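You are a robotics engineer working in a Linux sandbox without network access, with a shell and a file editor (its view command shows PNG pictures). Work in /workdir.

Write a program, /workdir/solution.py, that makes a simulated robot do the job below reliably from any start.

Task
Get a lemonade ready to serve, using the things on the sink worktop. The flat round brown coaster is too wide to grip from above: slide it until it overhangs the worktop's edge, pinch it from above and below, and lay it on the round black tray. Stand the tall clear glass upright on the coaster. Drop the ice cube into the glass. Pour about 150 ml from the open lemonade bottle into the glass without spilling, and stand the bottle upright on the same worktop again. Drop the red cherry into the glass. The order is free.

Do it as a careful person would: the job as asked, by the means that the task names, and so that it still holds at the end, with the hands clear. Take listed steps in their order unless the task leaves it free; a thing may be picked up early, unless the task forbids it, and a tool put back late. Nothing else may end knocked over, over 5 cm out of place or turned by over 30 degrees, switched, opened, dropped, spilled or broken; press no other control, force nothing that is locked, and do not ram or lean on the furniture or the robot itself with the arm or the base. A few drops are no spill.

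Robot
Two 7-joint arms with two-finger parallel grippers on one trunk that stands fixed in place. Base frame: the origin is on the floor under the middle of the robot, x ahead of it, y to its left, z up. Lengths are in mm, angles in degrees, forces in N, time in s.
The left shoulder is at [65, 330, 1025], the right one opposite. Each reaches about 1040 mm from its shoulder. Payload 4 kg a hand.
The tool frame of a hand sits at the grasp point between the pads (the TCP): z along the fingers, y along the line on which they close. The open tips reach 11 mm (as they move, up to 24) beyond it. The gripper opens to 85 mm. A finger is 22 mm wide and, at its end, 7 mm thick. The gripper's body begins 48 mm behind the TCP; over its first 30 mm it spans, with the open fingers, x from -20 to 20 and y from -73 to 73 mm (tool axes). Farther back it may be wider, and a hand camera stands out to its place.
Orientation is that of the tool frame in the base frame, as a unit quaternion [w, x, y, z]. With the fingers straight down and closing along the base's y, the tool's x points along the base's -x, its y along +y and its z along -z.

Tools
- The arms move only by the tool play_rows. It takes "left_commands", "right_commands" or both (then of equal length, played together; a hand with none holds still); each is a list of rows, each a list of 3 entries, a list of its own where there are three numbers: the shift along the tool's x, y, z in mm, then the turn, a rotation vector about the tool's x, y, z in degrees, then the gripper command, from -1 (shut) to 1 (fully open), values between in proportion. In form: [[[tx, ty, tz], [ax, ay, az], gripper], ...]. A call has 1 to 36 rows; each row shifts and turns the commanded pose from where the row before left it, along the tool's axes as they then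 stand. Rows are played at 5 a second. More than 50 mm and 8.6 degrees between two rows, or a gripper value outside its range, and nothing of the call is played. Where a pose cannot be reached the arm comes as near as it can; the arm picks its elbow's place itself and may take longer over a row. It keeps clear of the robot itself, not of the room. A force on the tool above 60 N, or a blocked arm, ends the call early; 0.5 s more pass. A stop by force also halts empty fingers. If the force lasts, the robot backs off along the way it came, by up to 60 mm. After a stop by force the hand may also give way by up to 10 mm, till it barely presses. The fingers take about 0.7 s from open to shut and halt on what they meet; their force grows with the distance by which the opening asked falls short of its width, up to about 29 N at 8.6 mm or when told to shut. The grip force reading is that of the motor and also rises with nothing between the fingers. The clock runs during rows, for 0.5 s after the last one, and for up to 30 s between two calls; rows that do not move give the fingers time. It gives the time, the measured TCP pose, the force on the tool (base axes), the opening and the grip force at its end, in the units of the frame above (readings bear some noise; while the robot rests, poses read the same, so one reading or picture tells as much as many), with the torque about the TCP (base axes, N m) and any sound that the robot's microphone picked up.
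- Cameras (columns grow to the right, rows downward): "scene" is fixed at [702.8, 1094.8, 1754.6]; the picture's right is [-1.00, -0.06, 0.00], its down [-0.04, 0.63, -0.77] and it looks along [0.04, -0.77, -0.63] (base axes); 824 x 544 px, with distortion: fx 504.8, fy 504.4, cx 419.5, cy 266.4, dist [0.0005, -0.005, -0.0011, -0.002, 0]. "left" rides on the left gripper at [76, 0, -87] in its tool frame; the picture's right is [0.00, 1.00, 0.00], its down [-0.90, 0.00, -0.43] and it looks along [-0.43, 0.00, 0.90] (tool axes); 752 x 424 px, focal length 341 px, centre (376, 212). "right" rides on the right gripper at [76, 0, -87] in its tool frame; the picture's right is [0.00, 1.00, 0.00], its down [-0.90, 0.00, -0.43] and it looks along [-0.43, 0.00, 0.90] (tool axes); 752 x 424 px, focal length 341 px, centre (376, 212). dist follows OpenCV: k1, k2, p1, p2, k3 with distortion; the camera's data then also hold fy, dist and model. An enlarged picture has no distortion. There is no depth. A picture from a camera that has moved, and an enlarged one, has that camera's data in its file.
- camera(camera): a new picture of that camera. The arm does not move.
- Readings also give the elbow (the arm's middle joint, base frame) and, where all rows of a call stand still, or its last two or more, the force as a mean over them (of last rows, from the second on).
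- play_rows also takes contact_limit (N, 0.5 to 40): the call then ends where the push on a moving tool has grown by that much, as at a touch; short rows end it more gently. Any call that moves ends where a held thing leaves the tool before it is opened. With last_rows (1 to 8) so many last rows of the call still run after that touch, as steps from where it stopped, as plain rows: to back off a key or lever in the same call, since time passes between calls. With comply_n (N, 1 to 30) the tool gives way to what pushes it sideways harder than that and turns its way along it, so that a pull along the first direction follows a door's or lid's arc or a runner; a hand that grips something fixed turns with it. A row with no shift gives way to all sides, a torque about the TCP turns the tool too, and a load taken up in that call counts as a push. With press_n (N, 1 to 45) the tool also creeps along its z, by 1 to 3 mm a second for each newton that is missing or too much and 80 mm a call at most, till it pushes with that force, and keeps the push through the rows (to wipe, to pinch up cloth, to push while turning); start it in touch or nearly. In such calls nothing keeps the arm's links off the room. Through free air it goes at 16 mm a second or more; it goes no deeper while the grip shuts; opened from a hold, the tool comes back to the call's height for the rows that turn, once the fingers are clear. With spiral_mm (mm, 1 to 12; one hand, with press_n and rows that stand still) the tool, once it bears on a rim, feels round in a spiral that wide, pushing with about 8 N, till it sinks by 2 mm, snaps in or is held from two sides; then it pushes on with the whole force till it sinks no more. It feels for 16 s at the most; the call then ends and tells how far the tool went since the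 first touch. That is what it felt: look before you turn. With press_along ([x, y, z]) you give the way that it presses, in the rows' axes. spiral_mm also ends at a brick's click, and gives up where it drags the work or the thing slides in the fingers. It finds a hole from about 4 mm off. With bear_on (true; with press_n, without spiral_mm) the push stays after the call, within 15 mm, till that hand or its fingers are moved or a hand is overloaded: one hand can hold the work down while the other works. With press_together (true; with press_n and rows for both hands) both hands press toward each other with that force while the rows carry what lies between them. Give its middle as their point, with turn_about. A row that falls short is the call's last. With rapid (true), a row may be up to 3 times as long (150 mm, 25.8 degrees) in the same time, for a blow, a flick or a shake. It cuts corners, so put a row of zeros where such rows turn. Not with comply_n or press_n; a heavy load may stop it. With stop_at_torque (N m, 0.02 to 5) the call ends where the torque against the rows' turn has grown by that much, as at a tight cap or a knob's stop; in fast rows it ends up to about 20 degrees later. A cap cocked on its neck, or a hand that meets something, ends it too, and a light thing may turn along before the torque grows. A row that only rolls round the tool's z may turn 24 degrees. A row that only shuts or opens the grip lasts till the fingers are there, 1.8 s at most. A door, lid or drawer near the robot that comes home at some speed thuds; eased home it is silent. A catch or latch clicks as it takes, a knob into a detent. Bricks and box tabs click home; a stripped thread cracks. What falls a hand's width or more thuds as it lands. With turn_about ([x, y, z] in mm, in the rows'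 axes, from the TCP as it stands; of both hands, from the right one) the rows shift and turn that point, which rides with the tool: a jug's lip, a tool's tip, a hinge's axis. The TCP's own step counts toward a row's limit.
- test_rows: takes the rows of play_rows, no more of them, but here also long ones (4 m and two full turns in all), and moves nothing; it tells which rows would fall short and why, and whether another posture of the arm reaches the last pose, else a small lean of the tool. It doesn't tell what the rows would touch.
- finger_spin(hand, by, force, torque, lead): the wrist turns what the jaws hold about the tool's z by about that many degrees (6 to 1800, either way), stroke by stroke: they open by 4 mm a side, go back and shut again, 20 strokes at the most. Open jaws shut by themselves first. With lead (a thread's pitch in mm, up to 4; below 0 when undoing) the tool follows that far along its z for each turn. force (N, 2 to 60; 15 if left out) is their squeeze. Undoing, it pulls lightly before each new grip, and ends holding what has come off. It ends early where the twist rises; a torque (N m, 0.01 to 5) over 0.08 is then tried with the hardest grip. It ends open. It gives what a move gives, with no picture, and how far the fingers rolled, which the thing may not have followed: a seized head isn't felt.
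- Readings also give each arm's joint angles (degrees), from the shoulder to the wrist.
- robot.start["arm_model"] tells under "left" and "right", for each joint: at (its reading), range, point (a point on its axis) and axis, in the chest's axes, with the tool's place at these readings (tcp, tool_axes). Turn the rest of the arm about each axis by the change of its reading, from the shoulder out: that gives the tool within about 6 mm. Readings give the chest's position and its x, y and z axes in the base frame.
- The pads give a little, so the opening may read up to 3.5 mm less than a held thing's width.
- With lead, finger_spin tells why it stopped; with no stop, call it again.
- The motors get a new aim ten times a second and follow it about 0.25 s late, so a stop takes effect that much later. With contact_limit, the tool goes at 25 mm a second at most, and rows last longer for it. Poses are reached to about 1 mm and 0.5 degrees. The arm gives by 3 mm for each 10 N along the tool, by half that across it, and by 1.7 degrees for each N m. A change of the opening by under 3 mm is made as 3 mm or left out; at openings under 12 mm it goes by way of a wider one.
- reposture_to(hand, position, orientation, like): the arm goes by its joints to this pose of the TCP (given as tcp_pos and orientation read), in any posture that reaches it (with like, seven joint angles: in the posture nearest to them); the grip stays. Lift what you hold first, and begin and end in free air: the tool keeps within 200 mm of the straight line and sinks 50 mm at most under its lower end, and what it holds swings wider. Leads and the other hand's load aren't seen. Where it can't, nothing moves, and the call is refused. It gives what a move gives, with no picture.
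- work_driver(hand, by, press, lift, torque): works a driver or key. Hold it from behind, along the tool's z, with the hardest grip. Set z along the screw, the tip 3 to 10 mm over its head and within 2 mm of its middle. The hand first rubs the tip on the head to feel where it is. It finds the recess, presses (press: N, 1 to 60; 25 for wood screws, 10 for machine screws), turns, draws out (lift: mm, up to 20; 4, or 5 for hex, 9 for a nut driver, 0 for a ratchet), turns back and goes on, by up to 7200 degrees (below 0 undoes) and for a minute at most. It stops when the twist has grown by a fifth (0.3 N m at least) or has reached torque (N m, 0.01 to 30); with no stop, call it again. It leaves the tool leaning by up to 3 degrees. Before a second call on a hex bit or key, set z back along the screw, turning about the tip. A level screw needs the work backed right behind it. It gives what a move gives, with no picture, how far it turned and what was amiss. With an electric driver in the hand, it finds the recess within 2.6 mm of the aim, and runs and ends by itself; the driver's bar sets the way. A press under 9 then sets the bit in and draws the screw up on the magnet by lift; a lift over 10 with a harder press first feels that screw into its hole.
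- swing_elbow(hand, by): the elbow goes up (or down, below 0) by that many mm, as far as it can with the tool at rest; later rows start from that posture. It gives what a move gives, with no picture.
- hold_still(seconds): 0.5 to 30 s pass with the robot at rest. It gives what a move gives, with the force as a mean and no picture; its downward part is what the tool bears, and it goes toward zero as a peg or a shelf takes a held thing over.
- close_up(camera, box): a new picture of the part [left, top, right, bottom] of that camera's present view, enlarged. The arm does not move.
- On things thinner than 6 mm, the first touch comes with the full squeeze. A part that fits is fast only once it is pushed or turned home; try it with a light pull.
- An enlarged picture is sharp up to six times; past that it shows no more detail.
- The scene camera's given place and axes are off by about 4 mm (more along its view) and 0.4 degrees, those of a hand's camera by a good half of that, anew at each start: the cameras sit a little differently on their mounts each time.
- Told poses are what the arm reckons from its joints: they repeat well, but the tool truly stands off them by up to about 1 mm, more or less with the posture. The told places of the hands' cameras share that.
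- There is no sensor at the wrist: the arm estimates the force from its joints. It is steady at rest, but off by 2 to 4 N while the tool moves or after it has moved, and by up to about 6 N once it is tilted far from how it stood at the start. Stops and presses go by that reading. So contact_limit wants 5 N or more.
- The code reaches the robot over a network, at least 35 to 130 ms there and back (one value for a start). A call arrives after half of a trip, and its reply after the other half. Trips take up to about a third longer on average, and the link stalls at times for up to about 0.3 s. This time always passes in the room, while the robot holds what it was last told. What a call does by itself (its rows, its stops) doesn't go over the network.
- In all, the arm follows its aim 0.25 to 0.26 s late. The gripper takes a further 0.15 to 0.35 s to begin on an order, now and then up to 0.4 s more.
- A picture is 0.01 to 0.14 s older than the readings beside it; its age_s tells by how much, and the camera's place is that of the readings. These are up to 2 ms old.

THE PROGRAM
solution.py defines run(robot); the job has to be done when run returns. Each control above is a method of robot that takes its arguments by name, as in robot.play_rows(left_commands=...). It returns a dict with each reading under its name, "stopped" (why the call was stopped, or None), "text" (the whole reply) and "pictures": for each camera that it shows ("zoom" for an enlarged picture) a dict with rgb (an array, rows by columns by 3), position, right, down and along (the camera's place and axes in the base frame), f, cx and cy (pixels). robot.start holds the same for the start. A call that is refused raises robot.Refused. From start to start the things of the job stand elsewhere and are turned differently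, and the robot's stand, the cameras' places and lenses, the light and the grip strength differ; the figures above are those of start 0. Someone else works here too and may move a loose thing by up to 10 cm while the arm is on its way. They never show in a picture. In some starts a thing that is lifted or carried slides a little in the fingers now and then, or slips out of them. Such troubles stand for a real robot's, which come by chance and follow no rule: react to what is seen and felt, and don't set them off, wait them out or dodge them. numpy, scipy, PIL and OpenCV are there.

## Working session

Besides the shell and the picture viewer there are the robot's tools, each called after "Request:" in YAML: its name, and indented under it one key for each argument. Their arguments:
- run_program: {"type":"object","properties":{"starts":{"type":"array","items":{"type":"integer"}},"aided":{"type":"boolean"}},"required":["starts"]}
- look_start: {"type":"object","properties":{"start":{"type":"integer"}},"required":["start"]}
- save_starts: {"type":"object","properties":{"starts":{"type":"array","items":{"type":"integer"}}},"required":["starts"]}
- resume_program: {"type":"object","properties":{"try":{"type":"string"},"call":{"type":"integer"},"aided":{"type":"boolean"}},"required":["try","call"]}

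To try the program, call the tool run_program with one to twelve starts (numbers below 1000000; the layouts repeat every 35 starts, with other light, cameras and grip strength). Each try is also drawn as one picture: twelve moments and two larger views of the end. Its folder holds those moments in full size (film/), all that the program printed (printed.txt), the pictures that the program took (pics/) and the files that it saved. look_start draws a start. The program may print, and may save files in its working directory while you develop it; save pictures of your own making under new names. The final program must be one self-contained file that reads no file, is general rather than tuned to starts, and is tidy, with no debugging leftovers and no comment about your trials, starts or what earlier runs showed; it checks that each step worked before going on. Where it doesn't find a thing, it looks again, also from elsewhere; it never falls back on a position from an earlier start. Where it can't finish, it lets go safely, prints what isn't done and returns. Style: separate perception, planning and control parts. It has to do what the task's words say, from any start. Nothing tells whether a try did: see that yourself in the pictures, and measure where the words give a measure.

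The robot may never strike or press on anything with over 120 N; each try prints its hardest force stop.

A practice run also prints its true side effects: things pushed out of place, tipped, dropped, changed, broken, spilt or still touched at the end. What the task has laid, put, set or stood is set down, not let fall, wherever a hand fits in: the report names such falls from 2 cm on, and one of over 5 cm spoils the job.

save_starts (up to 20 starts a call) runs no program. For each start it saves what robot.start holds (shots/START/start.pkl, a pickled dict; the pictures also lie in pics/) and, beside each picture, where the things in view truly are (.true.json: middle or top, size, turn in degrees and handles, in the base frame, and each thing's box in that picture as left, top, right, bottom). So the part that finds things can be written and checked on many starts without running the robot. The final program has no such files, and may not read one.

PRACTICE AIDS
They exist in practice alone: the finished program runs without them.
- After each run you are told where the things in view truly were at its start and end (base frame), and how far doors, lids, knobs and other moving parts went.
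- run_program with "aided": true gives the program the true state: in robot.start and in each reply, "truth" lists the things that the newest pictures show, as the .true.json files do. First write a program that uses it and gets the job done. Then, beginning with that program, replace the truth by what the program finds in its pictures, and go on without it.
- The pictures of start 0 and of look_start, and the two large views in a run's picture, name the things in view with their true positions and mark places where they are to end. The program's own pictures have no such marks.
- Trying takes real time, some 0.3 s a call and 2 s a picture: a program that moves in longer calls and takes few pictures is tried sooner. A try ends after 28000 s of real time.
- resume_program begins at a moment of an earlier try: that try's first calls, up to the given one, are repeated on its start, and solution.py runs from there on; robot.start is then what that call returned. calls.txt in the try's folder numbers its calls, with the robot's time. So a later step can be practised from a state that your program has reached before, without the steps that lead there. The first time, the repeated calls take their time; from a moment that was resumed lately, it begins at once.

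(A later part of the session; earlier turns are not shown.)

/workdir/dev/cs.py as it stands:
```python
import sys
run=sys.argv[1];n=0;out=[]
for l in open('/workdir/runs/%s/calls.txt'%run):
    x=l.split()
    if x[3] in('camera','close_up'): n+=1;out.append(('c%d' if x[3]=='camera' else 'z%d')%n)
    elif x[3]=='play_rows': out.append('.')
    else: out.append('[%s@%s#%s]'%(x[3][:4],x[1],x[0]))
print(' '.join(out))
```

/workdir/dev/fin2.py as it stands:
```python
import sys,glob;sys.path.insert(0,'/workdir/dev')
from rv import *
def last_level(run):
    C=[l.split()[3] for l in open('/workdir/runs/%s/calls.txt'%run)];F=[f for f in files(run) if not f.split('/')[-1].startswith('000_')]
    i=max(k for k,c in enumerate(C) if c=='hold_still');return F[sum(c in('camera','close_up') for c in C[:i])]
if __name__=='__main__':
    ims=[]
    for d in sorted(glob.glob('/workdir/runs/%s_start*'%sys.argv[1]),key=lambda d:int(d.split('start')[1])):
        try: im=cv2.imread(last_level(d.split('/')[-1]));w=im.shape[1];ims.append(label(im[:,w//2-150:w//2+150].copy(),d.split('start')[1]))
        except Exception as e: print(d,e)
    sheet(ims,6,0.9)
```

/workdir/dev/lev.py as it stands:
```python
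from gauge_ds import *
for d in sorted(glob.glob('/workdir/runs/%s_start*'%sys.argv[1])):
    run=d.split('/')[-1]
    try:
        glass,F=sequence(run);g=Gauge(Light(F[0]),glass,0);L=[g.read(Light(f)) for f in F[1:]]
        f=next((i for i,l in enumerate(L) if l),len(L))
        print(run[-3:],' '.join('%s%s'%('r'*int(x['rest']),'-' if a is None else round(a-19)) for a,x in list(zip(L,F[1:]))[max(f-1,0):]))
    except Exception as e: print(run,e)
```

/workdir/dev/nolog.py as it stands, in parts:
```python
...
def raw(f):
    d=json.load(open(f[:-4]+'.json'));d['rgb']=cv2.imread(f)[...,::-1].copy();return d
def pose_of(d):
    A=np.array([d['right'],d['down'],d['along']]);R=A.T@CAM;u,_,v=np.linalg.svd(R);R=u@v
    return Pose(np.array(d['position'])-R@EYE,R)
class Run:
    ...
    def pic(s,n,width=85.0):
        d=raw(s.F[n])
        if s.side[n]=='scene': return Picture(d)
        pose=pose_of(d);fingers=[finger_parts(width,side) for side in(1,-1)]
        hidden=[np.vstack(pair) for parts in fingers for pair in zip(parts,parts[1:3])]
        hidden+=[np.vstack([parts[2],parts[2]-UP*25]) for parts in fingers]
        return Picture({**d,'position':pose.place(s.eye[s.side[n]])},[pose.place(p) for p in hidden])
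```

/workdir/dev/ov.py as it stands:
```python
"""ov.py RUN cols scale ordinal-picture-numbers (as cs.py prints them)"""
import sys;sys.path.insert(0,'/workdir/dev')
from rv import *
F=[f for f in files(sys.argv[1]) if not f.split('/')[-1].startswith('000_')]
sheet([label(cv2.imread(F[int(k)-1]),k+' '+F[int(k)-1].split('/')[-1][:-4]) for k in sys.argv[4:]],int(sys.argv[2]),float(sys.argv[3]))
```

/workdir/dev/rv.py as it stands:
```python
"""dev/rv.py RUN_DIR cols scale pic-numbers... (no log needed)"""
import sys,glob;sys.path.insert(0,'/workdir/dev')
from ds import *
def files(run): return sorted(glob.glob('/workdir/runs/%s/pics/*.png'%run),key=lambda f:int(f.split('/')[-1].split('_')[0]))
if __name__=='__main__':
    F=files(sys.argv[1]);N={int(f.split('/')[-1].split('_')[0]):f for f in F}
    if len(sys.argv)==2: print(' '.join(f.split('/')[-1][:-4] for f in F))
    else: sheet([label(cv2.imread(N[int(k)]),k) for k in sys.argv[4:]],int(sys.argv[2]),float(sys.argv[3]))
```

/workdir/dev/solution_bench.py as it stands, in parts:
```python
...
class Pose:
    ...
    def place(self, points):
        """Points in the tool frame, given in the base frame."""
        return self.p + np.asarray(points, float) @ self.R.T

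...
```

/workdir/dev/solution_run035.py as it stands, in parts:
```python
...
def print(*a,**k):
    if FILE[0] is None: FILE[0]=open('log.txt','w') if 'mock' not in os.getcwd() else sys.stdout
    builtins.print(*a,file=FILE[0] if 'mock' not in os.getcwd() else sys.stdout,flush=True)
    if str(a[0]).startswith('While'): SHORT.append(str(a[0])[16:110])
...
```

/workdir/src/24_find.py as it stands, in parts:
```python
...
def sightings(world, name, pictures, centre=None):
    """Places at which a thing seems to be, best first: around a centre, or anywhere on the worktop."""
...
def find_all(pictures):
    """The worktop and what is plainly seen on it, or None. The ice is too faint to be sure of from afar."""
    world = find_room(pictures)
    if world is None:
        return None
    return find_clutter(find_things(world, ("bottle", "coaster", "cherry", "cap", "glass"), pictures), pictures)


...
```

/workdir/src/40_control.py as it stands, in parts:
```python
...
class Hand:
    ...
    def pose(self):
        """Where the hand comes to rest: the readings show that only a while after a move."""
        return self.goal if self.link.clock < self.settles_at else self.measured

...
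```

Request:
run_program:
  starts: [254,255,256,257,258,259,260,261,262,263,264,265]

```text
start 254: the program ran to its end; ended at 542 s after 376 calls; force stops 0; side effects: none; picture: runs/048_start254/film.png
truly, at the start (base frame, mm): coaster middle [644.0, -297.0, 913.0], turned -4.0 degrees; round tray middle [770.0, 50.0, 922.0], turned 180.0 degrees; tall glass middle [802.0, -349.0, 985.0], turned -87.0 degrees; ice cube middle [608.0, 486.0, 922.0], turned -97.0 degrees; lemonade bottle middle [818.0, 325.0, 1026.0], turned 103.0 degrees; cocktail cherry middle [610.0, -130.0, 919.0], turned 180.0 degrees
truly, at the end (base frame, mm): coaster middle [773.0, 52.0, 917.0], turned -9.0 degrees; round tray middle [770.0, 50.0, 922.0], turned 180.0 degrees; tall glass middle [772.0, 55.0, 995.0], turned -73.0 degrees; lemonade bottle middle [821.0, 322.0, 1026.0], turned 104.0 degrees; right sink unit worktop top [838.0, 90.0, 910.0], turned -90.0 degrees; lid middle [900.0, 400.0, 918.0], turned 180.0 degrees; washing-up liquid middle [1048.0, 190.0, 1022.0], turned -100.0 degrees
truly, parts that move: spray bottle trigger turns from 0 (shut) to 20 (open) degrees: -0 at the start, -0 to -0 on the way, -0 at the end; sink unit cupboard door turns from 0 (shut) to 94 (open) degrees: 0 at the start, 0 to 0 on the way, 0 at the end
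The lemonade is ready.

start 255: the program ran to its end; ended at 565 s after 439 calls; force stops 0; side effects: none; picture: runs/048_start255/film.png
truly, at the start (base frame, mm): coaster middle [632.0, -512.0, 913.0], turned -177.0 degrees; round tray middle [720.0, 0.0, 922.0], turned 180.0 degrees; tall glass middle [734.0, -484.0, 985.0], turned 169.0 degrees; ice cube middle [731.0, 302.0, 922.0], turned -84.0 degrees; lemonade bottle middle [857.0, 482.0, 1026.0], turned -35.0 degrees; right sink unit worktop top [788.0, 40.0, 910.0], turned -90.0 degrees; cocktail cherry middle [560.0, -180.0, 919.0], turned 180.0 degrees; lid middle [850.0, 350.0, 918.0], turned 180.0 degrees
truly, at the end (base frame, mm): coaster middle [723.0, 0.0, 917.0], turned 173.0 degrees; round tray middle [720.0, 0.0, 922.0], turned 180.0 degrees; tall glass middle [721.0, -3.0, 995.0], turned -167.0 degrees; lemonade bottle middle [859.0, 481.0, 1026.0], turned -35.0 degrees; lid middle [850.0, 350.0, 918.0], turned 180.0 degrees; washing-up liquid middle [998.0, 140.0, 1022.0], turned -100.0 degrees
truly, parts that move: spray bottle trigger turns from 0 (shut) to 20 (open) degrees: -0 at the start, -0 to -0 on the way, -0 at the end; sink unit cupboard door turns from 0 (shut) to 94 (open) degrees: 0 at the start, 0 to 0 on the way, 0 at the end; tap lever turns from 0 (shut) to 40 (open) degrees: -0 at the start, -0 to -0 on the way, -0 at the end
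While trying to lay the coaster on the tray: the glass was in the way.
While trying to drop the ice into the glass: the fingers shut to 0 mm and did not hold the ice.
While trying to drop the ice into the glass: the ice or something near it is not where it was.
The lemonade is ready.

start 256: the program ran to its end; ended at 505 s after 371 calls; force stops 0; side effects: none; picture: runs/048_start256/film.png
truly, at the start (base frame, mm): coaster middle [799.0, -464.0, 913.0], turned 12.0 degrees; round tray middle [820.0, 0.0, 922.0], turned 180.0 degrees; tall glass middle [865.0, -249.0, 985.0], turned 100.0 degrees; ice cube middle [739.0, 350.0, 922.0], turned -103.0 degrees; lemonade bottle middle [661.0, 484.0, 1026.0], turned 39.0 degrees; right sink unit worktop top [888.0, 40.0, 910.0], turned -90.0 degrees; cocktail cherry middle [660.0, -180.0, 919.0], turned 180.0 degrees
truly, at the end (base frame, mm): coaster middle [822.0, -1.0, 917.0], turned 5.0 degrees; round tray middle [820.0, 0.0, 922.0], turned 180.0 degrees; tall glass middle [822.0, -2.0, 995.0], turned 118.0 degrees; lemonade bottle middle [659.0, 485.0, 1026.0], turned 29.0 degrees; right sink unit worktop top [888.0, 40.0, 910.0], turned -90.0 degrees
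truly, parts that move: spray bottle trigger turns from 0 (shut) to 20 (open) degrees: -0 at the start, -0 to -0 on the way, -0 at the end; sink unit cupboard door turns from 0 (shut) to 94 (open) degrees: 0 at the start, 0 to 0 on the way, 0 at the end
The lemonade is ready.

start 257: the program ran to its end; ended at 434 s after 380 calls; force stops 0; side effects: none; picture: runs/048_start257/film.png
truly, at the start (base frame, mm): coaster middle [530.0, -494.0, 913.0], turned 156.0 degrees; round tray middle [720.0, -50.0, 922.0], turned 180.0 degrees; tall glass middle [810.0, -497.0, 985.0], turned 59.0 degrees; ice cube middle [600.0, 199.0, 922.0], turned 101.0 degrees; lemonade bottle middle [709.0, 437.0, 1026.0], turned 177.0 degrees; right sink unit worktop top [788.0, -9.0, 910.0], turned -90.0 degrees; cocktail cherry middle [560.0, -230.0, 919.0], turned -180.0 degrees; lid middle [850.0, 300.0, 918.0], turned -180.0 degrees
truly, at the end (base frame, mm): coaster middle [723.0, -47.0, 917.0], turned 164.0 degrees; round tray middle [720.0, -50.0, 922.0], turned 180.0 degrees; tall glass middle [721.0, -50.0, 995.0], turned 120.0 degrees; lemonade bottle middle [711.0, 435.0, 1026.0], turned 126.0 degrees; right sink unit worktop top [788.0, -9.0, 910.0], turned -90.0 degrees; lid middle [850.0, 300.0, 918.0], turned -180.0 degrees
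truly, parts that move: spray bottle trigger turns from 0 (shut) to 20 (open) degrees: -0 at the start, -0 to -0 on the way, -0 at the end
The lemonade is ready.

start 258: the program ran to its end; ended at 489 s after 368 calls; force stops 0; side effects: none; picture: runs/048_start258/film.png
truly, at the start (base frame, mm): coaster middle [544.0, -241.0, 913.0], turned 95.0 degrees; round tray middle [720.0, 150.0, 922.0], turned 180.0 degrees; tall glass middle [969.0, -220.0, 985.0], turned -112.0 degrees; ice cube middle [629.0, 459.0, 922.0], turned -143.0 degrees; lemonade bottle middle [692.0, 570.0, 1026.0], turned -146.0 degrees; right sink unit worktop top [788.0, 190.0, 910.0], turned -90.0 degrees; cocktail cherry middle [560.0, -30.0, 919.0], turned 180.0 degrees
truly, at the end (base frame, mm): coaster middle [723.0, 153.0, 917.0], turned 89.0 degrees; round tray middle [720.0, 150.0, 922.0], turned 180.0 degrees; tall glass middle [721.0, 152.0, 995.0], turned -84.0 degrees; lemonade bottle middle [689.0, 569.0, 1026.0], turned -135.0 degrees; right sink unit worktop top [788.0, 190.0, 910.0], turned -90.0 degrees; lid middle [850.0, 500.0, 918.0], turned 180.0 degrees
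truly, parts that move: spray bottle trigger turns from 0 (shut) to 20 (open) degrees: -0 at the start, -0 to -0 on the way, -0 at the end; sink unit cupboard door turns from 0 (shut) to 94 (open) degrees: 0 at the start, 0 to 0 on the way, 0 at the end
The lemonade is ready.

start 259: the program ran to its end; ended at 656 s after 500 calls; force stops 0; side effects: none; picture: runs/048_start259/film.png
truly, at the start (base frame, mm): coaster middle [793.0, -313.0, 913.0], turned -71.0 degrees; round tray middle [770.0, 150.0, 922.0], turned 180.0 degrees; tall glass middle [960.0, -212.0, 985.0], turned -78.0 degrees; ice cube middle [691.0, 471.0, 922.0], turned 164.0 degrees; lemonade bottle middle [614.0, 581.0, 1026.0], turned 110.0 degrees; right sink unit worktop top [838.0, 190.0, 910.0], turned -90.0 degrees; cocktail cherry middle [610.0, -30.0, 919.0], turned 180.0 degrees
truly, at the end (base frame, mm): coaster middle [773.0, 149.0, 917.0], turned 8.0 degrees; round tray middle [770.0, 150.0, 922.0], turned 180.0 degrees; tall glass middle [774.0, 148.0, 995.0], turned -53.0 degrees; lemonade bottle middle [617.0, 580.0, 1026.0], turned 115.0 degrees; right sink unit worktop top [838.0, 190.0, 910.0], turned -90.0 degrees
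truly, parts that move: spray bottle trigger turns from 0 (shut) to 20 (open) degrees: -0 at the start, -0 to -0 on the way, -0 at the end; sink unit cupboard door turns from 0 (shut) to 94 (open) degrees: 0 at the start, 0 to 0 on the way, 0 at the end
While trying to lay the coaster on the tray: the coaster is not in sight.
While trying to lay the coaster on the tray: the coaster is not in sight.
The lemonade is ready.

start 260: the program ran to its end; ended at 473 s after 405 calls; force stops 0; side effects: none; picture: runs/048_start260/film.png
truly, at the start (base frame, mm): coaster middle [711.0, -321.0, 913.0], turned -13.0 degrees; round tray middle [720.0, 0.0, 922.0], turned 180.0 degrees; tall glass middle [841.0, -427.0, 985.0], turned -36.0 degrees; ice cube middle [594.0, 306.0, 922.0], turned 107.0 degrees; lemonade bottle middle [521.0, 373.0, 1026.0], turned -96.0 degrees; right sink unit worktop top [788.0, 40.0, 910.0], turned -90.0 degrees; cocktail cherry middle [560.0, -180.0, 919.0], turned 180.0 degrees
truly, at the end (base frame, mm): coaster middle [721.0, 1.0, 917.0], turned -14.0 degrees; round tray middle [720.0, 0.0, 922.0], turned 180.0 degrees; tall glass middle [719.0, 1.0, 995.0], turned 1.0 degrees; lemonade bottle middle [523.0, 373.0, 1026.0], turned -101.0 degrees
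truly, parts that move: spray bottle trigger turns from 0 (shut) to 20 (open) degrees: -0 at the start, -0 to -0 on the way, -0 at the end; sink unit cupboard door turns from 0 (shut) to 94 (open) degrees: 0 at the start, 0 to 0 on the way, 0 at the end
While trying to stand the glass on the coaster: the glass is not in sight.
The lemonade is ready.

start 261: the program ran to its end; ended at 515 s after 404 calls; force stops 0; side effects: none; picture: runs/048_start261/film.png
truly, at the start (base frame, mm): coaster middle [604.0, -322.0, 913.0], turned 144.0 degrees; round tray middle [720.0, 50.0, 922.0], turned 180.0 degrees; tall glass middle [924.0, -375.0, 985.0], turned -33.0 degrees; ice cube middle [636.0, 322.0, 922.0], turned 145.0 degrees; lemonade bottle middle [710.0, 528.0, 1026.0], turned -59.0 degrees; right sink unit worktop top [788.0, 91.0, 910.0], turned -90.0 degrees; cocktail cherry middle [560.0, -130.0, 919.0], turned -180.0 degrees
truly, at the end (base frame, mm): coaster middle [719.0, 52.0, 917.0], turned 142.0 degrees; round tray middle [720.0, 50.0, 922.0], turned 180.0 degrees; tall glass middle [719.0, 51.0, 995.0], turned -1.0 degrees; lemonade bottle middle [709.0, 527.0, 1026.0], turned -58.0 degrees; right sink unit worktop top [788.0, 91.0, 910.0], turned -90.0 degrees; lid middle [850.0, 400.0, 918.0], turned -180.0 degrees
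truly, parts that move: spray bottle trigger turns from 0 (shut) to 20 (open) degrees: -0 at the start, -0 to -0 on the way, -0 at the end
While trying to drop the ice into the glass: the fingers shut to 0 mm and did not hold the ice.
While trying to drop the ice into the glass: the ice or something near it is not where it was.
The lemonade is ready.

start 262: the program ran to its end; ended at 567 s after 455 calls; force stops 0; side effects: none; picture: runs/048_start262/film.png
truly, at the start (base frame, mm): coaster middle [656.0, -515.0, 913.0], turned 108.0 degrees; round tray middle [720.0, -50.0, 922.0], turned 180.0 degrees; tall glass middle [526.0, -492.0, 985.0], turned 110.0 degrees; ice cube middle [557.0, 229.0, 922.0], turned -131.0 degrees; lemonade bottle middle [774.0, 249.0, 1026.0], turned 134.0 degrees; right sink unit worktop top [788.0, -10.0, 910.0], turned -90.0 degrees; cocktail cherry middle [560.0, -230.0, 919.0], turned 180.0 degrees
truly, at the end (base frame, mm): coaster middle [720.0, -49.0, 917.0], turned 105.0 degrees; round tray middle [720.0, -50.0, 922.0], turned 180.0 degrees; tall glass middle [721.0, -49.0, 995.0], turned 150.0 degrees; lemonade bottle middle [775.0, 249.0, 1026.0], turned 126.0 degrees; right sink unit worktop top [788.0, -10.0, 910.0], turned -90.0 degrees; lid middle [850.0, 300.0, 918.0], turned 180.0 degrees; washing-up liquid middle [998.0, 90.0, 1022.0], turned -100.0 degrees
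truly, parts that move: spray bottle trigger turns from 0 (shut) to 20 (open) degrees: -0 at the start, -0 to -0 on the way, -0 at the end
While trying to lay the coaster on the tray: the glass was in the way.
While trying to stand the glass on the coaster: the glass is not in sight.
While trying to drop the cherry into the glass: the fingers shut to 16 mm and did not hold the cherry.
While trying to drop the cherry into the glass: the cherry or something near it is not where it was.
The lemonade is ready.

start 263: the program ran to its end; ended at 504 s after 376 calls; force stops 0; side effects: none; picture: runs/048_start263/film.png
truly, at the start (base frame, mm): coaster middle [752.0, -371.0, 913.0], turned 69.0 degrees; round tray middle [720.0, 100.0, 922.0], turned 180.0 degrees; tall glass middle [875.0, -271.0, 985.0], turned 158.0 degrees; ice cube middle [577.0, 501.0, 922.0], turned 36.0 degrees; lemonade bottle middle [803.0, 352.0, 1026.0], turned 89.0 degrees; right sink unit worktop top [788.0, 140.0, 910.0], turned -90.0 degrees; cocktail cherry middle [560.0, -80.0, 919.0], turned 180.0 degrees
truly, at the end (base frame, mm): coaster middle [724.0, 100.0, 917.0], turned 77.0 degrees; round tray middle [720.0, 100.0, 922.0], turned 180.0 degrees; tall glass middle [726.0, 106.0, 995.0], turned -173.0 degrees; lemonade bottle middle [804.0, 352.0, 1026.0], turned 89.0 degrees; right sink unit worktop top [788.0, 140.0, 910.0], turned -90.0 degrees; lid middle [850.0, 450.0, 918.0], turned 180.0 degrees; washing-up liquid middle [998.0, 240.0, 1022.0], turned -100.0 degrees
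truly, parts that move: spray bottle trigger turns from 0 (shut) to 20 (open) degrees: -0 at the start, -0 to -0 on the way, -0 at the end
While trying to lay the coaster on the tray: the fingertips did not come down on the worktop.
The lemonade is ready.

start 264: the program ran to its end; ended at 501 s after 374 calls; force stops 0; side effects: none; picture: runs/048_start264/film.png
truly, at the start (base frame, mm): coaster middle [693.0, -416.0, 913.0], turned -68.0 degrees; round tray middle [770.0, 50.0, 922.0], turned 180.0 degrees; tall glass middle [726.0, -202.0, 985.0], turned 54.0 degrees; ice cube middle [702.0, 481.0, 922.0], turned -59.0 degrees; lemonade bottle middle [843.0, 520.0, 1026.0], turned 53.0 degrees; right sink unit worktop top [838.0, 90.0, 910.0], turned -90.0 degrees; cocktail cherry middle [610.0, -130.0, 919.0], turned 180.0 degrees
truly, at the end (base frame, mm): coaster middle [772.0, 50.0, 917.0], turned -68.0 degrees; round tray middle [770.0, 50.0, 922.0], turned 180.0 degrees; tall glass middle [774.0, 50.0, 995.0], turned 41.0 degrees; lemonade bottle middle [844.0, 518.0, 1026.0], turned 54.0 degrees; right sink unit worktop top [838.0, 90.0, 910.0], turned -90.0 degrees; lid middle [900.0, 400.0, 918.0], turned 180.0 degrees
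truly, parts that move: spray bottle trigger turns from 0 (shut) to 20 (open) degrees: -0 at the start, -0 to -0 on the way, -0 at the end; sink unit cupboard door turns from 0 (shut) to 94 (open) degrees: 0 at the start, 0 to 0 on the way, 0 at the end
The lemonade is ready.

start 265: the program ran to its end; ended at 497 s after 378 calls; force stops 0; side effects: none; picture: runs/048_start265/film.png
truly, at the start (base frame, mm): coaster middle [633.0, -107.0, 913.0], turned 49.0 degrees; round tray middle [720.0, 250.0, 922.0], turned 180.0 degrees; tall glass middle [930.0, -127.0, 985.0], turned -67.0 degrees; ice cube middle [524.0, 512.0, 922.0], turned 164.0 degrees; lemonade bottle middle [704.0, 706.0, 1026.0], turned -21.0 degrees; right sink unit worktop top [788.0, 290.0, 910.0], turned -90.0 degrees; cocktail cherry middle [560.0, 70.0, 919.0], turned 180.0 degrees
truly, at the end (base frame, mm): coaster middle [724.0, 252.0, 917.0], turned 111.0 degrees; round tray middle [720.0, 250.0, 922.0], turned 180.0 degrees; tall glass middle [724.0, 253.0, 995.0], turned -38.0 degrees; lemonade bottle middle [701.0, 705.0, 1026.0], turned -21.0 degrees; lid middle [850.0, 600.0, 918.0], turned 180.0 degrees
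truly, parts that move: spray bottle trigger turns from 0 (shut) to 20 (open) degrees: -0 at the start, -0 to -0 on the way, -0 at the end; sink unit cupboard door turns from 0 (shut) to 94 (open) degrees: 0 at the start, 0 to 0 on the way, 0 at the end
The lemonade is ready.
```

```bash
cd /workdir; export OMP_NUM_THREADS=1 OPENBLAS_NUM_THREADS=1; (cd dev; python lev.py 048); python dev/fin2.py 048; python dev/cs.py 048_start259 | cut -c1-2000;  python dev/cs.py 048_start263 | cut -c380-800
```

```text
254 - -5 19 40 55 63 81 91 99 109 121 135 142 146 151 r155
255 - 23 28 22 50 64 76 89 104 113 123 136 142 149 r154
256 - 17 10 24 46 57 72 82 97 109 114 126 140 152 r155
257 - -17 11 31 46 56 69 78 104 112 119 132 141 149 r155
258 - 29 29 47 58 66 77 91 102 116 124 136 149 r152
259 - -7 6 28 47 55 63 95 100 117 124 133 138 146 151 r157
260 - 27 25 39 60 71 78 91 104 116 128 137 147 r151
261 - 23 25 28 50 69 82 91 103 114 127 138 145 150 r155
262 - 57 27 0 31 60 78 87 94 109 122 129 141 r143
263 - 31 31 27 51 66 78 91 102 116 127 133 138 146 151 r156
264 - 12 15 38 51 61 74 87 98 111 123 135 141 143 146 152 r157
265 - 5 13 42 60 69 81 91 102 116 126 137 145 r149
c1 c2 c3 [repo@11.4#4] [repo@23.3#5] . [test@24.1#7] c4 z5 [test@24.6#10] . [test@25.8#12] c6 z7 . [repo@34.7#16] . [test@35.5#18] c8 z9 [test@36.1#21] . [test@37.4#23] c10 z11 . [repo@50.5#27] [repo@56.2#28] . [test@57.0#30] c12 z13 [test@57.6#33] . [test@58.8#35] c14 z15 . [repo@68.0#39] . [test@68.8#41] c16 z17 [test@69.5#44] . [test@70.8#46] c18 z19 [test@98.5#49] . [test@100.5#51] c20 z21 . [repo@139.2#55] [test@139.4#56] . [test@144.3#58] c22 z23 [test@147.6#61] . [test@151.5#63] . [test@155.7#65] c24 z25 . c26 z27 . c28 z29 [test@160.4#74] . [test@163.5#76] c30 z31 [test@164.2#79] . [test@169.8#81] c32 z33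 [test@171.3#84] . [test@173.8#86] c34 z35 . c36 z37 . c38 z39 . . . . . c40 z41 [test@191.5#102] . [test@195.1#104] . [test@203.2#106] c42 z43 [test@204.0#109] . [test@209.8#111] . [test@215.2#113] c44 z45 . [repo@228.7#117] . [test@230.9#119] c46 z47 [test@231.6#122] . [test@232.6#124] c48 z49 . [repo@245.7#128] . [test@246.6#130] . [test@249.0#132] c50 z51 [test@249.7#135] . [test@251.0#137] c52 z53 . [repo@260.1#141] . [test@260.9#143] c54 z55 [test@261.7#146] . [test@262.9#148] c56 z57 . [repo@275.2#152] [test@275.4#153] . [swin@281.6#155] [test@281.7#156] c58 z59 [test@282.4#159] . [test@283.7#161] c60 z61 . [repo@292.6#165] . [test@293.4#167] c62 z63 [test@294.2#170] . [test@295.6#172] c64 z65 [test@298.5#175] . [test@300.8#177] c66 z67 . [repo@318.3#181] . [test@319.9#183] c68 z69 . c70 z71 . c72 z73 . . . . . c74 z75 . [repo@348.0#200] . [test@349.8#202] c76 z77 . . . [test@356.5#208] . . c78 z79 . . . . c80 z81 [test@373.6#219] . [test@376.7#221] c82 z83 . c84 z85 . c86 z87 . c88 z89 . c90 z91 . . [test@386.0#238] . c92 . c93 . c94 . c95 . c96 . c97 . c98 . c99 c100 z101 . c102 . c103 . c104 . c105 . c106 . . . c107 z108 c109 z110 . [repo@430.8#275] [test@431.0#276] . [test@434.4#278] c111 z112 . c113 z114 . . . [test@446.6#287] . . c115 z116 z117 . c118 z119 . . . z120 c121 z122 [test@466.8#302] . [test@471.2#304] . [test@475.6#306] c123 z124 . c1
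test@117.2#53] c20 z21 [test@120.3#56] . [test@125.0#58] c22 z23 . c24 z25 . c26 z27 . . . [test@136.9#70] . [test@138.3#72] c28 z29 . c30 z31 . c32 z33 . . . . . c34 z35 [test@157.1#88] . [repo@171.1#90] . [test@173.1#92] c36 z37 . . . [test@180.2#98] . . c38 z39 . . . . c40 z41 [test@200.4#109] . [test@206.8#111] . [swin@215.2#113] . [repo@225.4#115] . [test@228.4#117] c42 z43 . c44 z45 . c46 z47 . c48 z49 . c50 z51
```

View /workdir/dev/v.png

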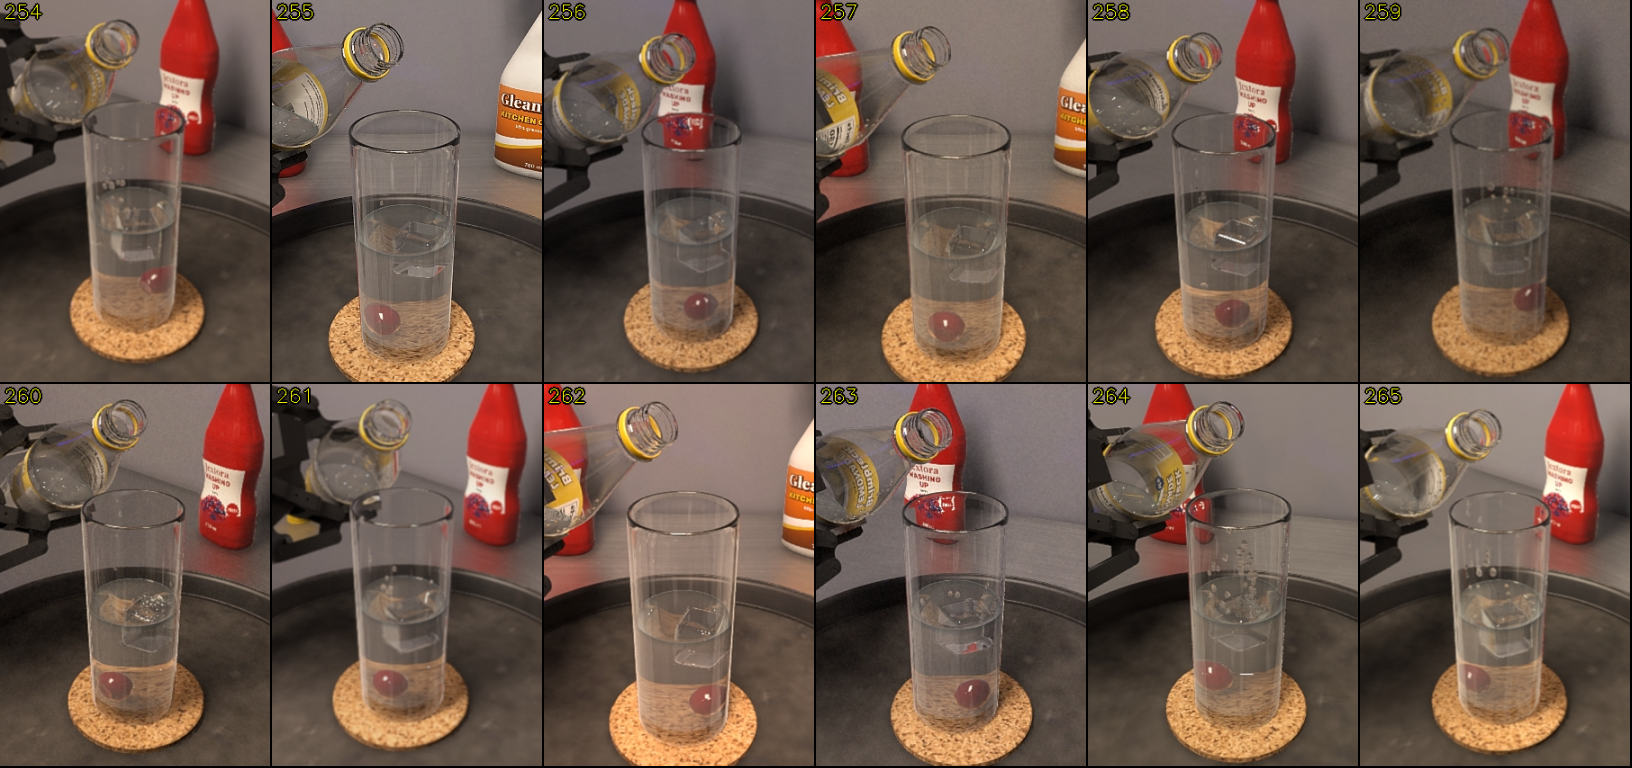

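```bash
cd /workdir; python dev/ov.py 048_start259 4 0.52 22 24 26 28 29 30 32 34 36 38 40 41 42 44 46 48 66 68 72 74
```

```text
(no output)
```

View /workdir/dev/v.png

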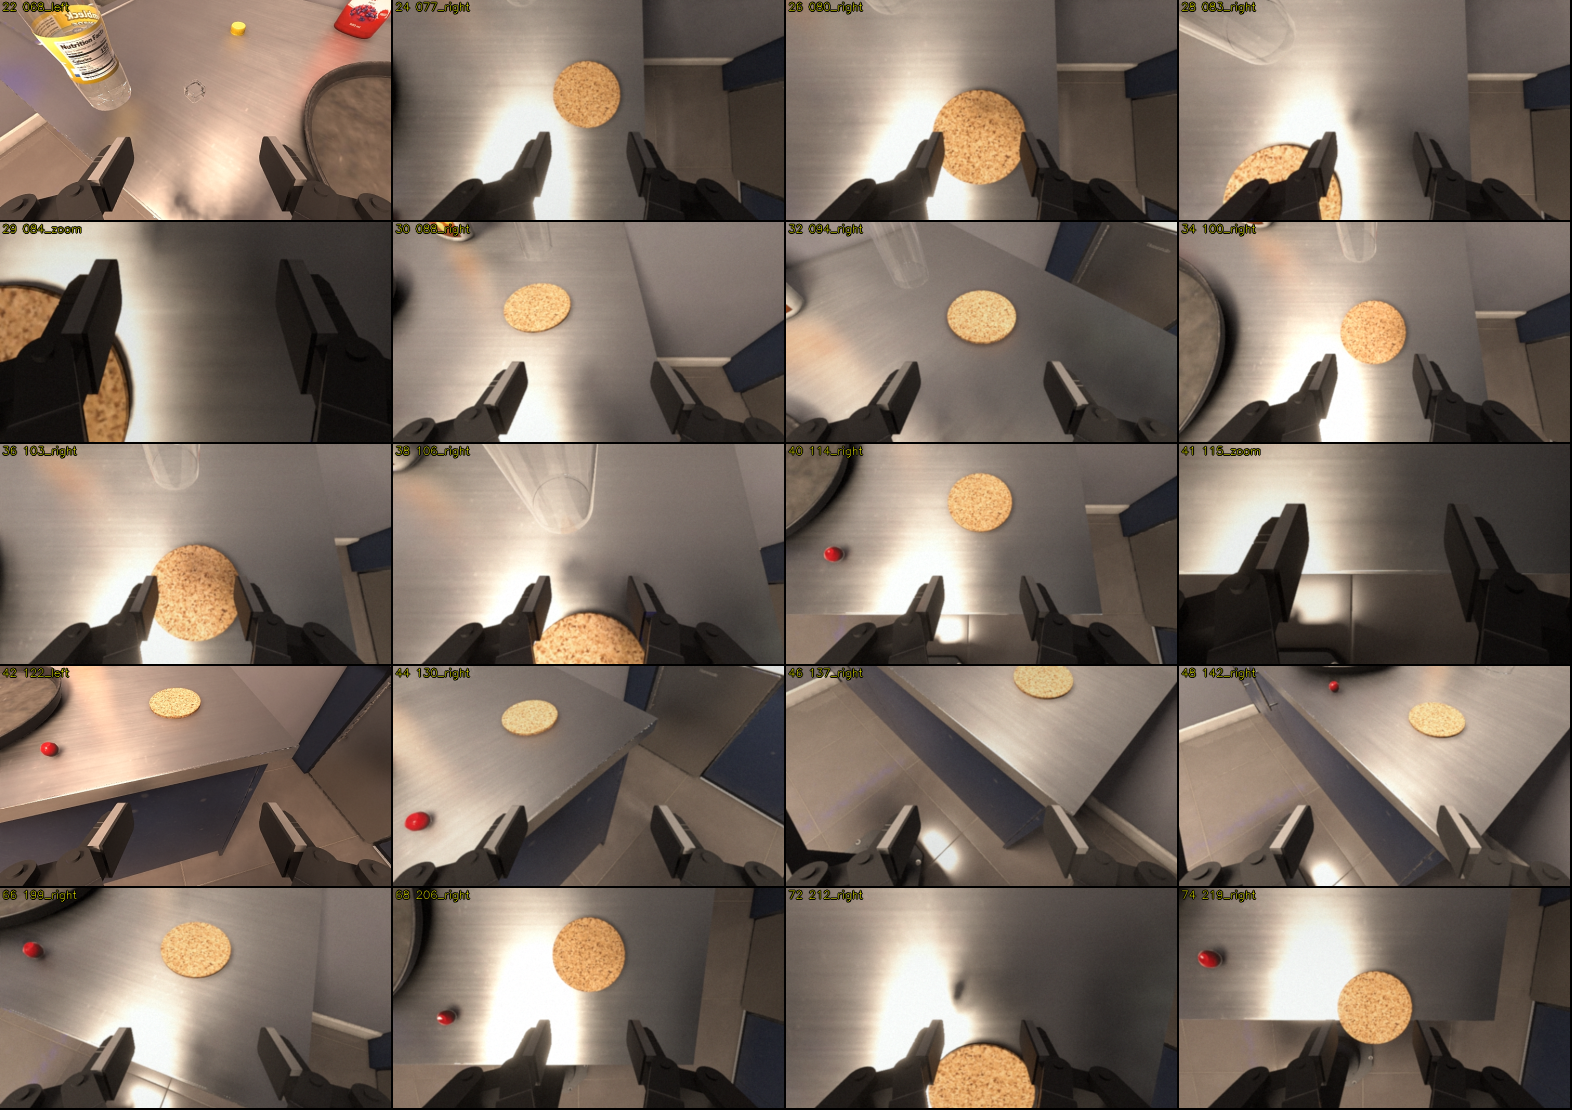

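```bash
cd /workdir/dev; export OMP_NUM_THREADS=1 OPENBLAS_NUM_THREADS=1; cat > t_co.py <<'EOF'
from nolog import *
run=sys.argv[1];r=Run(run);N=sorted(r.F);W=find_all([r.pic(n) for n in N[3:19]]);print(W.places,W.worktop)
for k in map(int,sys.argv[2:]):
    P=[r.pic(N[k-1],55),r.pic(N[k],55)];s=sightings(W,'coaster',P)[0];pose=pose_of(raw(r.F[N[k-1]]))
    print(k,'%.2f'%s.score,s.place.round(1),'hand',pose.p.round(1),pose.R[:,2].round(2))
EOF
python t_co.py 048_start259 24 26 28 30 32 34 36 38 40 66 68 70 72 74; awk '$1>=92 && $1<=103 || $1>=190 && $1<=199' ../runs/048_start259/calls.txt | tr '\n' ';'; echo; python t_co.py 048_start263 22 24 26 28 30 32 34;  awk '$1>=63 && $1<=87' ../runs/048_start263/calls.txt | tr '\n' ';'; cd ..; sed -n 15,175p src/40_control.py; grep -n "def forks" -A50 src/34*
```

```text
{'tray': array([773.33333333, 150.        , 910.        ]), 'bottle': array([614.66666251, 580.64588117, 910.        ]), 'coaster': array([ 795.33332918, -313.35411883,  910.        ]), 'cherry': array([611.99999585, -29.35411883, 910.        ]), 'cap': array([901.99999585, 499.31254783, 910.        ])} Worktop(origin=array([525.33335315, 150.09913084, 910.        ]), azimuth=np.float64(-0.02290233525640817), right_end=-551.0, left_end=659.0)
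24 0.69 [ 792.7 -312.7  910. ] hand [ 726.  -315.1 1064.5] [ 0.49 -0.   -0.87]
26 0.71 [ 792.  -312.7  910. ] hand [ 782.3 -315.8  993.5] [ 0.5  -0.   -0.87]
28 0.39 [ 808.7 -236.7  910. ] hand [ 852.5 -315.2  958.5] [ 0.49 -0.   -0.87]
30 0.60 [ 808.7 -235.4  910. ] hand [ 655.4 -313.8 1001.5] [ 0.88 -0.   -0.48]
32 0.75 [ 809.3 -237.4  910. ] hand [ 711.9 -139.9 1001.4] [ 0.62 -0.63 -0.47]
34 0.65 [ 808.7 -236.7  910. ] hand [ 736.2 -238.5 1063.1] [ 0.64 -0.   -0.77]
36 0.58 [ 808.  -237.4  910. ] hand [ 795.1 -238.1  992.5] [ 0.64 -0.   -0.77]
38 0.43 [ 808.  -236.7  910. ] hand [ 865.  -238.1  958.1] [ 0.64 -0.   -0.77]
40 0.58 [ 697.3 -233.4  910. ] hand [ 544.8 -236.2 1048.3] [ 0.64 -0.   -0.77]
66 0.55 [ 696. -234.  910.] hand [ 548.8 -287.4  997.8] [ 0.74  0.26 -0.62]
68 0.77 [ 695.3 -234.   910. ] hand [ 632.2 -234.2 1064.1] [ 0.25 -0.   -0.97]
70 0.77 [ 694.7 -234.   910. ] hand [ 692.6 -234.6  994.2] [ 0.25  0.   -0.97]
72 0.58 [ 694.7 -232.7  910. ] hand [ 762.2 -234.1  959.4] [ 0.25 -0.   -0.97]
74 0.82 [ 545.3 -233.4  910. ] hand [ 550.9 -233.  1044. ] [ 0.26 -0.   -0.97]
92 178.3 s play_rows;93 178.3 s camera;94 178.5 s close_up;95 179.7 s play_rows;96 181.9 s play_rows;97 182.9 s play_rows;98 188.3 s play_rows;99 190.6 s play_rows;100 190.7 s camera;101 190.9 s close_up;102 191.5 s test_rows;103 194.8 s play_rows;190 323.6 s camera;191 323.8 s close_up;192 325.0 s play_rows;193 327.2 s play_rows;194 328.1 s play_rows;195 331.6 s play_rows;196 334.0 s play_rows;197 334.1 s camera;198 334.3 s close_up;199 337.4 s play_rows;
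{'tray': array([720.74074074, 100.74074074, 910.        ]), 'bottle': array([802.40739128, 352.6978674 , 910.        ]), 'coaster': array([ 750.40739128, -372.63546593,  910.        ]), 'cherry': array([560.40739128, -80.63546593, 910.        ]), 'cap': array([847.74072462, 450.6978674 , 910.        ]), 'glass': array([ 875.07405795, -273.3021326 ,  910.        ])} Worktop(origin=array([477.74080948, 100.92351656, 910.        ]), azimuth=np.float64(-0.04309581841828658), right_end=-553.0, left_end=659.0)
22 0.65 [ 748.4 -370.   910. ] hand [ 678.1 -372.1 1069. ] [ 0.5  -0.01 -0.87]
24 0.67 [ 749.1 -370.   910. ] hand [ 738.  -370.8  998.8] [ 0.5  -0.01 -0.87]
26 0.54 [ 749.1 -370.   910. ] hand [ 809.  -372.1  963.2] [ 0.5  -0.01 -0.87]
28 0.65 [ 748.4 -370.   910. ] hand [ 678.8 -370.2 1068.7] [ 0.5  -0.01 -0.87]
30 0.67 [ 749.1 -370.6  910. ] hand [ 737.9 -371.7  999. ] [ 0.5  -0.01 -0.87]
32 0.56 [ 749.1 -370.   910. ] hand [ 808.7 -373.5  963.6] [ 0.5  -0.01 -0.87]
34 0.75 [ 485.1 -366.6  910. ] hand [ 486.8 -366.5 1043.9] [ 0.5  -0.01 -0.87]
63 127.3 s close_up;64 129.1 s play_rows;65 129.2 s camera;66 129.4 s close_up;67 130.7 s play_rows;68 133.1 s play_rows;69 136.6 s play_rows;70 136.9 s test_rows;71 138.1 s play_rows;72 138.3 s test_rows;73 138.4 s camera;74 138.6 s close_up;75 140.3 s play_rows;76 140.5 s camera;77 140.8 s close_up;78 142.5 s play_rows;79 142.6 s camera;80 142.9 s close_up;81 144.1 s play_rows;82 146.8 s play_rows;83 147.8 s play_rows;84 153.2 s play_rows;85 155.7 s play_rows;86 155.8 s camera;87 156.0 s close_up;class Trouble(Exception):
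    """A step did not go as planned."""


class Link:
    """The calls to the robot, and its latest readings."""

    def __init__(self, robot):
        self.robot, self.readings = robot, robot.start

    @property
    def clock(self):
        return self.readings["clock"]

    def call(self, tool, **arguments):
        try:
            reply = getattr(self.robot, tool)(**arguments)
        except self.robot.Refused as refusal:
            raise Trouble(f"{tool} was refused: {refusal}") from refusal
        if "left_tcp_pos" in reply:
            self.readings = reply
        return reply


class Hand:
    """One arm with its gripper and its camera."""

    def __init__(self, link, side):
        self.link, self.side = link, side
        self.opening, self.hold = OPEN, None
        self.goal, self.settles_at = None, -1.0
        self.lens = Picture(link.readings["pictures"][side]).in_frame(self.measured)
        self.eye = find_eye(self.lens)

    def reading(self, name):
        return self.link.readings[f"{self.side}_{name}"]

    @property
    def measured(self):
        w, x, y, z = self.reading("orientation")
        return Pose(np.array(self.reading("tcp_pos"), float), Rotation.from_quat([x, y, z, w]).as_matrix())

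    @property
    def pose(self):
        """Where the hand comes to rest: the readings show that only a while after a move."""
        return self.goal if self.link.clock < self.settles_at else self.measured

    @property
    def posture(self):
        return np.array(self.reading("joint angles"), float)

    @property
    def width(self):
        return float(np.clip(self.reading("gripper_width"), 0.0, OPEN))

    @property
    def state(self):
        """The hand as it is now, as the beginning of a plan."""
        return Plan(self.side, (self.pose,), (self.posture,), self.hold)

    def has(self, name):
        """Whether something as wide as this thing keeps the fingers from the opening that is asked."""
        _, low, high = GRIPS[name]
        return max(low, self.opening + 1.0) <= self.width <= high

    def rows(self, poses):
        """The rows that lead through these poses, the first of which is where the hand stands."""
        return [[a.local(b.p).tolist(), rotation_vector(a.R.T @ b.R).tolist(), 2 * self.opening / OPEN - 1]
                for a, b in zip(poses, poses[1:])]

    def play(self, poses, **options):
        """Plays a row for each step between the poses; gives the reason if the hand was stopped."""
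        for begin in range(0, len(poses) - 1, ROWS_A_CALL):
            part, self.settles_at = poses[begin:begin + ROWS_A_CALL + 1], -1.0
            stopped = self.link.call("play_rows", **{f"{self.side}_commands": self.rows(part)}, **options)["stopped"]
            if stopped or (self.hold and not self.has(self.hold.name)):
                return stopped or "its load is gone"
            distance, angle = self.measured.gap(part[-1])
            if distance > 10 or angle > 4:
                return f"it fell short by {distance:.0f} mm and {angle:.0f} degrees"
            self.goal, self.settles_at = part[-1], self.link.clock + 0.8
        return None

    def can_follow(self, poses):
        reply = self.link.call("test_rows", **{f"{self.side}_commands": self.rows([self.pose, *poses])})
        return "fall short" not in reply["text"]

    def move(self, poses, pace=FAST):
        """Goes through the poses in straight lines, and makes sure of the arrival and of the load."""
        passed = [self.pose]
        for pose in poses:
            if max(passed[-1].gap(pose)) > 0.7:
                passed += sweep([passed[-1], pose], *pace)
        stopped = self.play(passed[1:])
        if stopped:
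            raise Trouble(f"the {self.side} hand was stopped: {stopped}")

    def carry(self, poses):
        """Like move, but makes sure first that the load has come up."""
        self.move(poses[:1], STEADY)
        self.move(poses[1:], STEADY)

    def nudge(self, pose):
        """Plays at least one row toward a pose, however near it is."""
        stopped = self.play(sweep([self.pose, pose], *SLOW))
        if stopped:
            raise Trouble(f"the {self.side} hand was stopped: {stopped}")

    def feel(self, pose, force=7.0):
        """Creeps toward a pose until something is touched; tells whether something was."""
        touched = self.play(sweep([self.pose, pose], *CREEP), contact_limit=force)
        if self.hold and not self.has(self.hold.name):
            raise Trouble(f"the {self.hold.name} has left the {self.side} hand")
        return bool(touched)

    def swing(self, pose, posture):
        """Goes by the joints into another posture; tells whether the robot found a way."""
        x, y, z, w = Rotation.from_matrix(pose.R).as_quat().tolist()
        self.settles_at = -1.0
        try:
            stopped = self.link.call("reposture_to", hand=self.side, position=pose.p.tolist(),
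                                     orientation=[w, x, y, z], like=posture.tolist())["stopped"]
        except Trouble:
            return False
        if stopped:
            raise Trouble(f"the {self.side} arm was stopped: {stopped}")
        return True

    def raise_elbow(self):
        self.link.call("swing_elbow", hand=self.side, by=400)

    def open_to(self, opening):
        self.opening, self.hold = float(min(opening, OPEN)), None
        self.play([self.pose] * 2)

    def take(self, hold):
        """Shuts the fingers and makes sure that the thing is between them."""
        wide = self.opening
        for opening in GRIPS[hold.name][0]:
            self.open_to(opening)
            if self.has(hold.name) and self.reading("finger_force") >= FIRM:
                break
        if not self.has(hold.name):
            width = self.width
            self.open_to(wide)
            raise Trouble(f"the fingers shut to {width:.0f} mm and did not hold the {hold.name}")
        self.hold = hold

    def picture(self, around=None):
        """The camera's whole view, or the part of it around some points, enlarged."""
        if around is None:
            data = self.link.call("camera", camera=self.side)["pictures"][self.side]
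        else:
            box = self.lens.box_around(self.pose.local(around))
            data = self.link.call("close_up", camera=self.side, box=box)["pictures"]["zoom"]
        pose, fingers = self.measured, [finger_parts(self.width, side) for side in (1, -1)]
        hidden = [np.vstack(pair) for parts in fingers for pair in zip(parts, parts[1:3])]
        hidden += [np.vstack([parts[2], parts[2] - UP * 25]) for parts in fingers]
        return Picture({**data, "position": pose.place(self.eye)}, [pose.place(part) for part in hidden])
136:    def forks(self, slant):
137-        """Two fingertips are stood behind the coaster, to draw it to the edge at this slant."""
138-        place, azimuth = self.world.places["coaster"], self.world.worktop.azimuth + slant
139-        seated = np.sqrt(COASTER_RADIUS ** 2 - (self.FORK_OPENING / 2) ** 2)
140-
141-        def stage(plan):
142-            for pitch in (75, 88, 60, 50):
143-                start = holding(lowest_corner(self.FORK_OPENING, pitch),
144-                                place + heading(azimuth) * (seated + 20) + UP * 1.5, aim(azimuth, pitch))
145-                touching = start.moved(-heading(azimuth) * (20 - 4.5 / np.tan(np.radians(pitch))))
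146-                poses = [start.moved(-heading(azimuth) * back + UP * rise)
147-                         for back, rise in ((130, 130), (70, 60), (0, 25), (0, 0))]
148-                yield Leg(poses, abs(pitch - 75) / 30 + abs(slant) / 30 + self.reach_cost(plan.side, place),
149-                          self.FORK_OPENING, ("coaster",), takes=Hold.of("coaster", place, touching), looks=3)
150-        return stage
151-
152-    def draws(self, plan):
153-        now, worktop = plan.poses[-1], self.world.worktop
154-        pull = -heading(plan.hold.azimuth)
155-        inside = worktop.coordinates(now.place(plan.hold.foot))[0]
156-        end = now.moved(pull * (inside - self.RESTS_INSIDE) / (-pull @ heading(worktop.azimuth)))
157-        from_corner = worktop.coordinates(end.place(plan.hold.foot))[1] - worktop.right_end
158-        if from_corner > 28:
159-            yield Leg([end], max(0.0, 75 - from_corner) / 30, self.FORK_OPENING, carries=plan.hold)
160-
161-    def leaves(self, plan):
162-        ahead = heading(plan.hold.azimuth)
163-        clear = plan.poses[-1].moved(ahead * 8)
164-        yield Leg([clear, clear.moved(UP * 30), clear.moved(UP * 110 - ahead * 50)], 0.0, self.FORK_OPENING,
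165-                  ("coaster",))
166-
167-    def shoves(self, plan):
168-        """Shut fingertips push a fallen coaster off the tray's rim: inward over the rim, or away along the worktop."""
169-        world, place, tray = self.world, self.world.places["coaster"], self.world.places["tray"]
170-        if any(world.rests_on(name, "coaster", COASTER_RADIUS) for name in DISPLACES):
171-            return    # it would ride on what lies under it
172-        outward = azimuth_of(place - tray)
173-        height, ways = 1.5, [heading(outward + off) * far for off in range(-90, 91, 10) for far in (60, 90, 120)]
174-        if world.beyond_rim(place) < 8:
175-            height, ways = TRAY_RIM + 2.5, [heading(outward) * (88 - apart(place, tray))]
176-        for way in (way for way in ways if world.worktop.margin(place + way) > 20):
177-            room = min(gap_to_cylinder(np.linspace(place, place + way, 6)[1:], *cylinder).min()
178-                       for cylinder in world.cylinders(but=("tray", "coaster")))
179-            cost = (max(0.0, COASTER_RADIUS - room) / 6 + max(0.0, 95 - abs(world.beyond_rim(place + way))) / 12
180-                    + np.linalg.norm(way) / 100 + self.reach_cost(plan.side, place))
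181-            for quarter, pitch in itertools.product(range(0, 360, 90), (85, 70)):
182-                R = aim(azimuth_of(way) + quarter, pitch)
183-                behind = holding(lowest_corner(0.0, pitch), vec(place, tray[2] + height) - unit(way) * 80, R)
184-                yield Leg([sighting(place, R, 20, distance) for distance in (300, 230)]
185-                          + [behind.moved(UP * 40), behind, behind.moved(way + unit(way) * 20)],
186-                          cost + (85 - pitch) / (15 if quarter else 5), 0.0, ("coaster",), margin=0.0)
```

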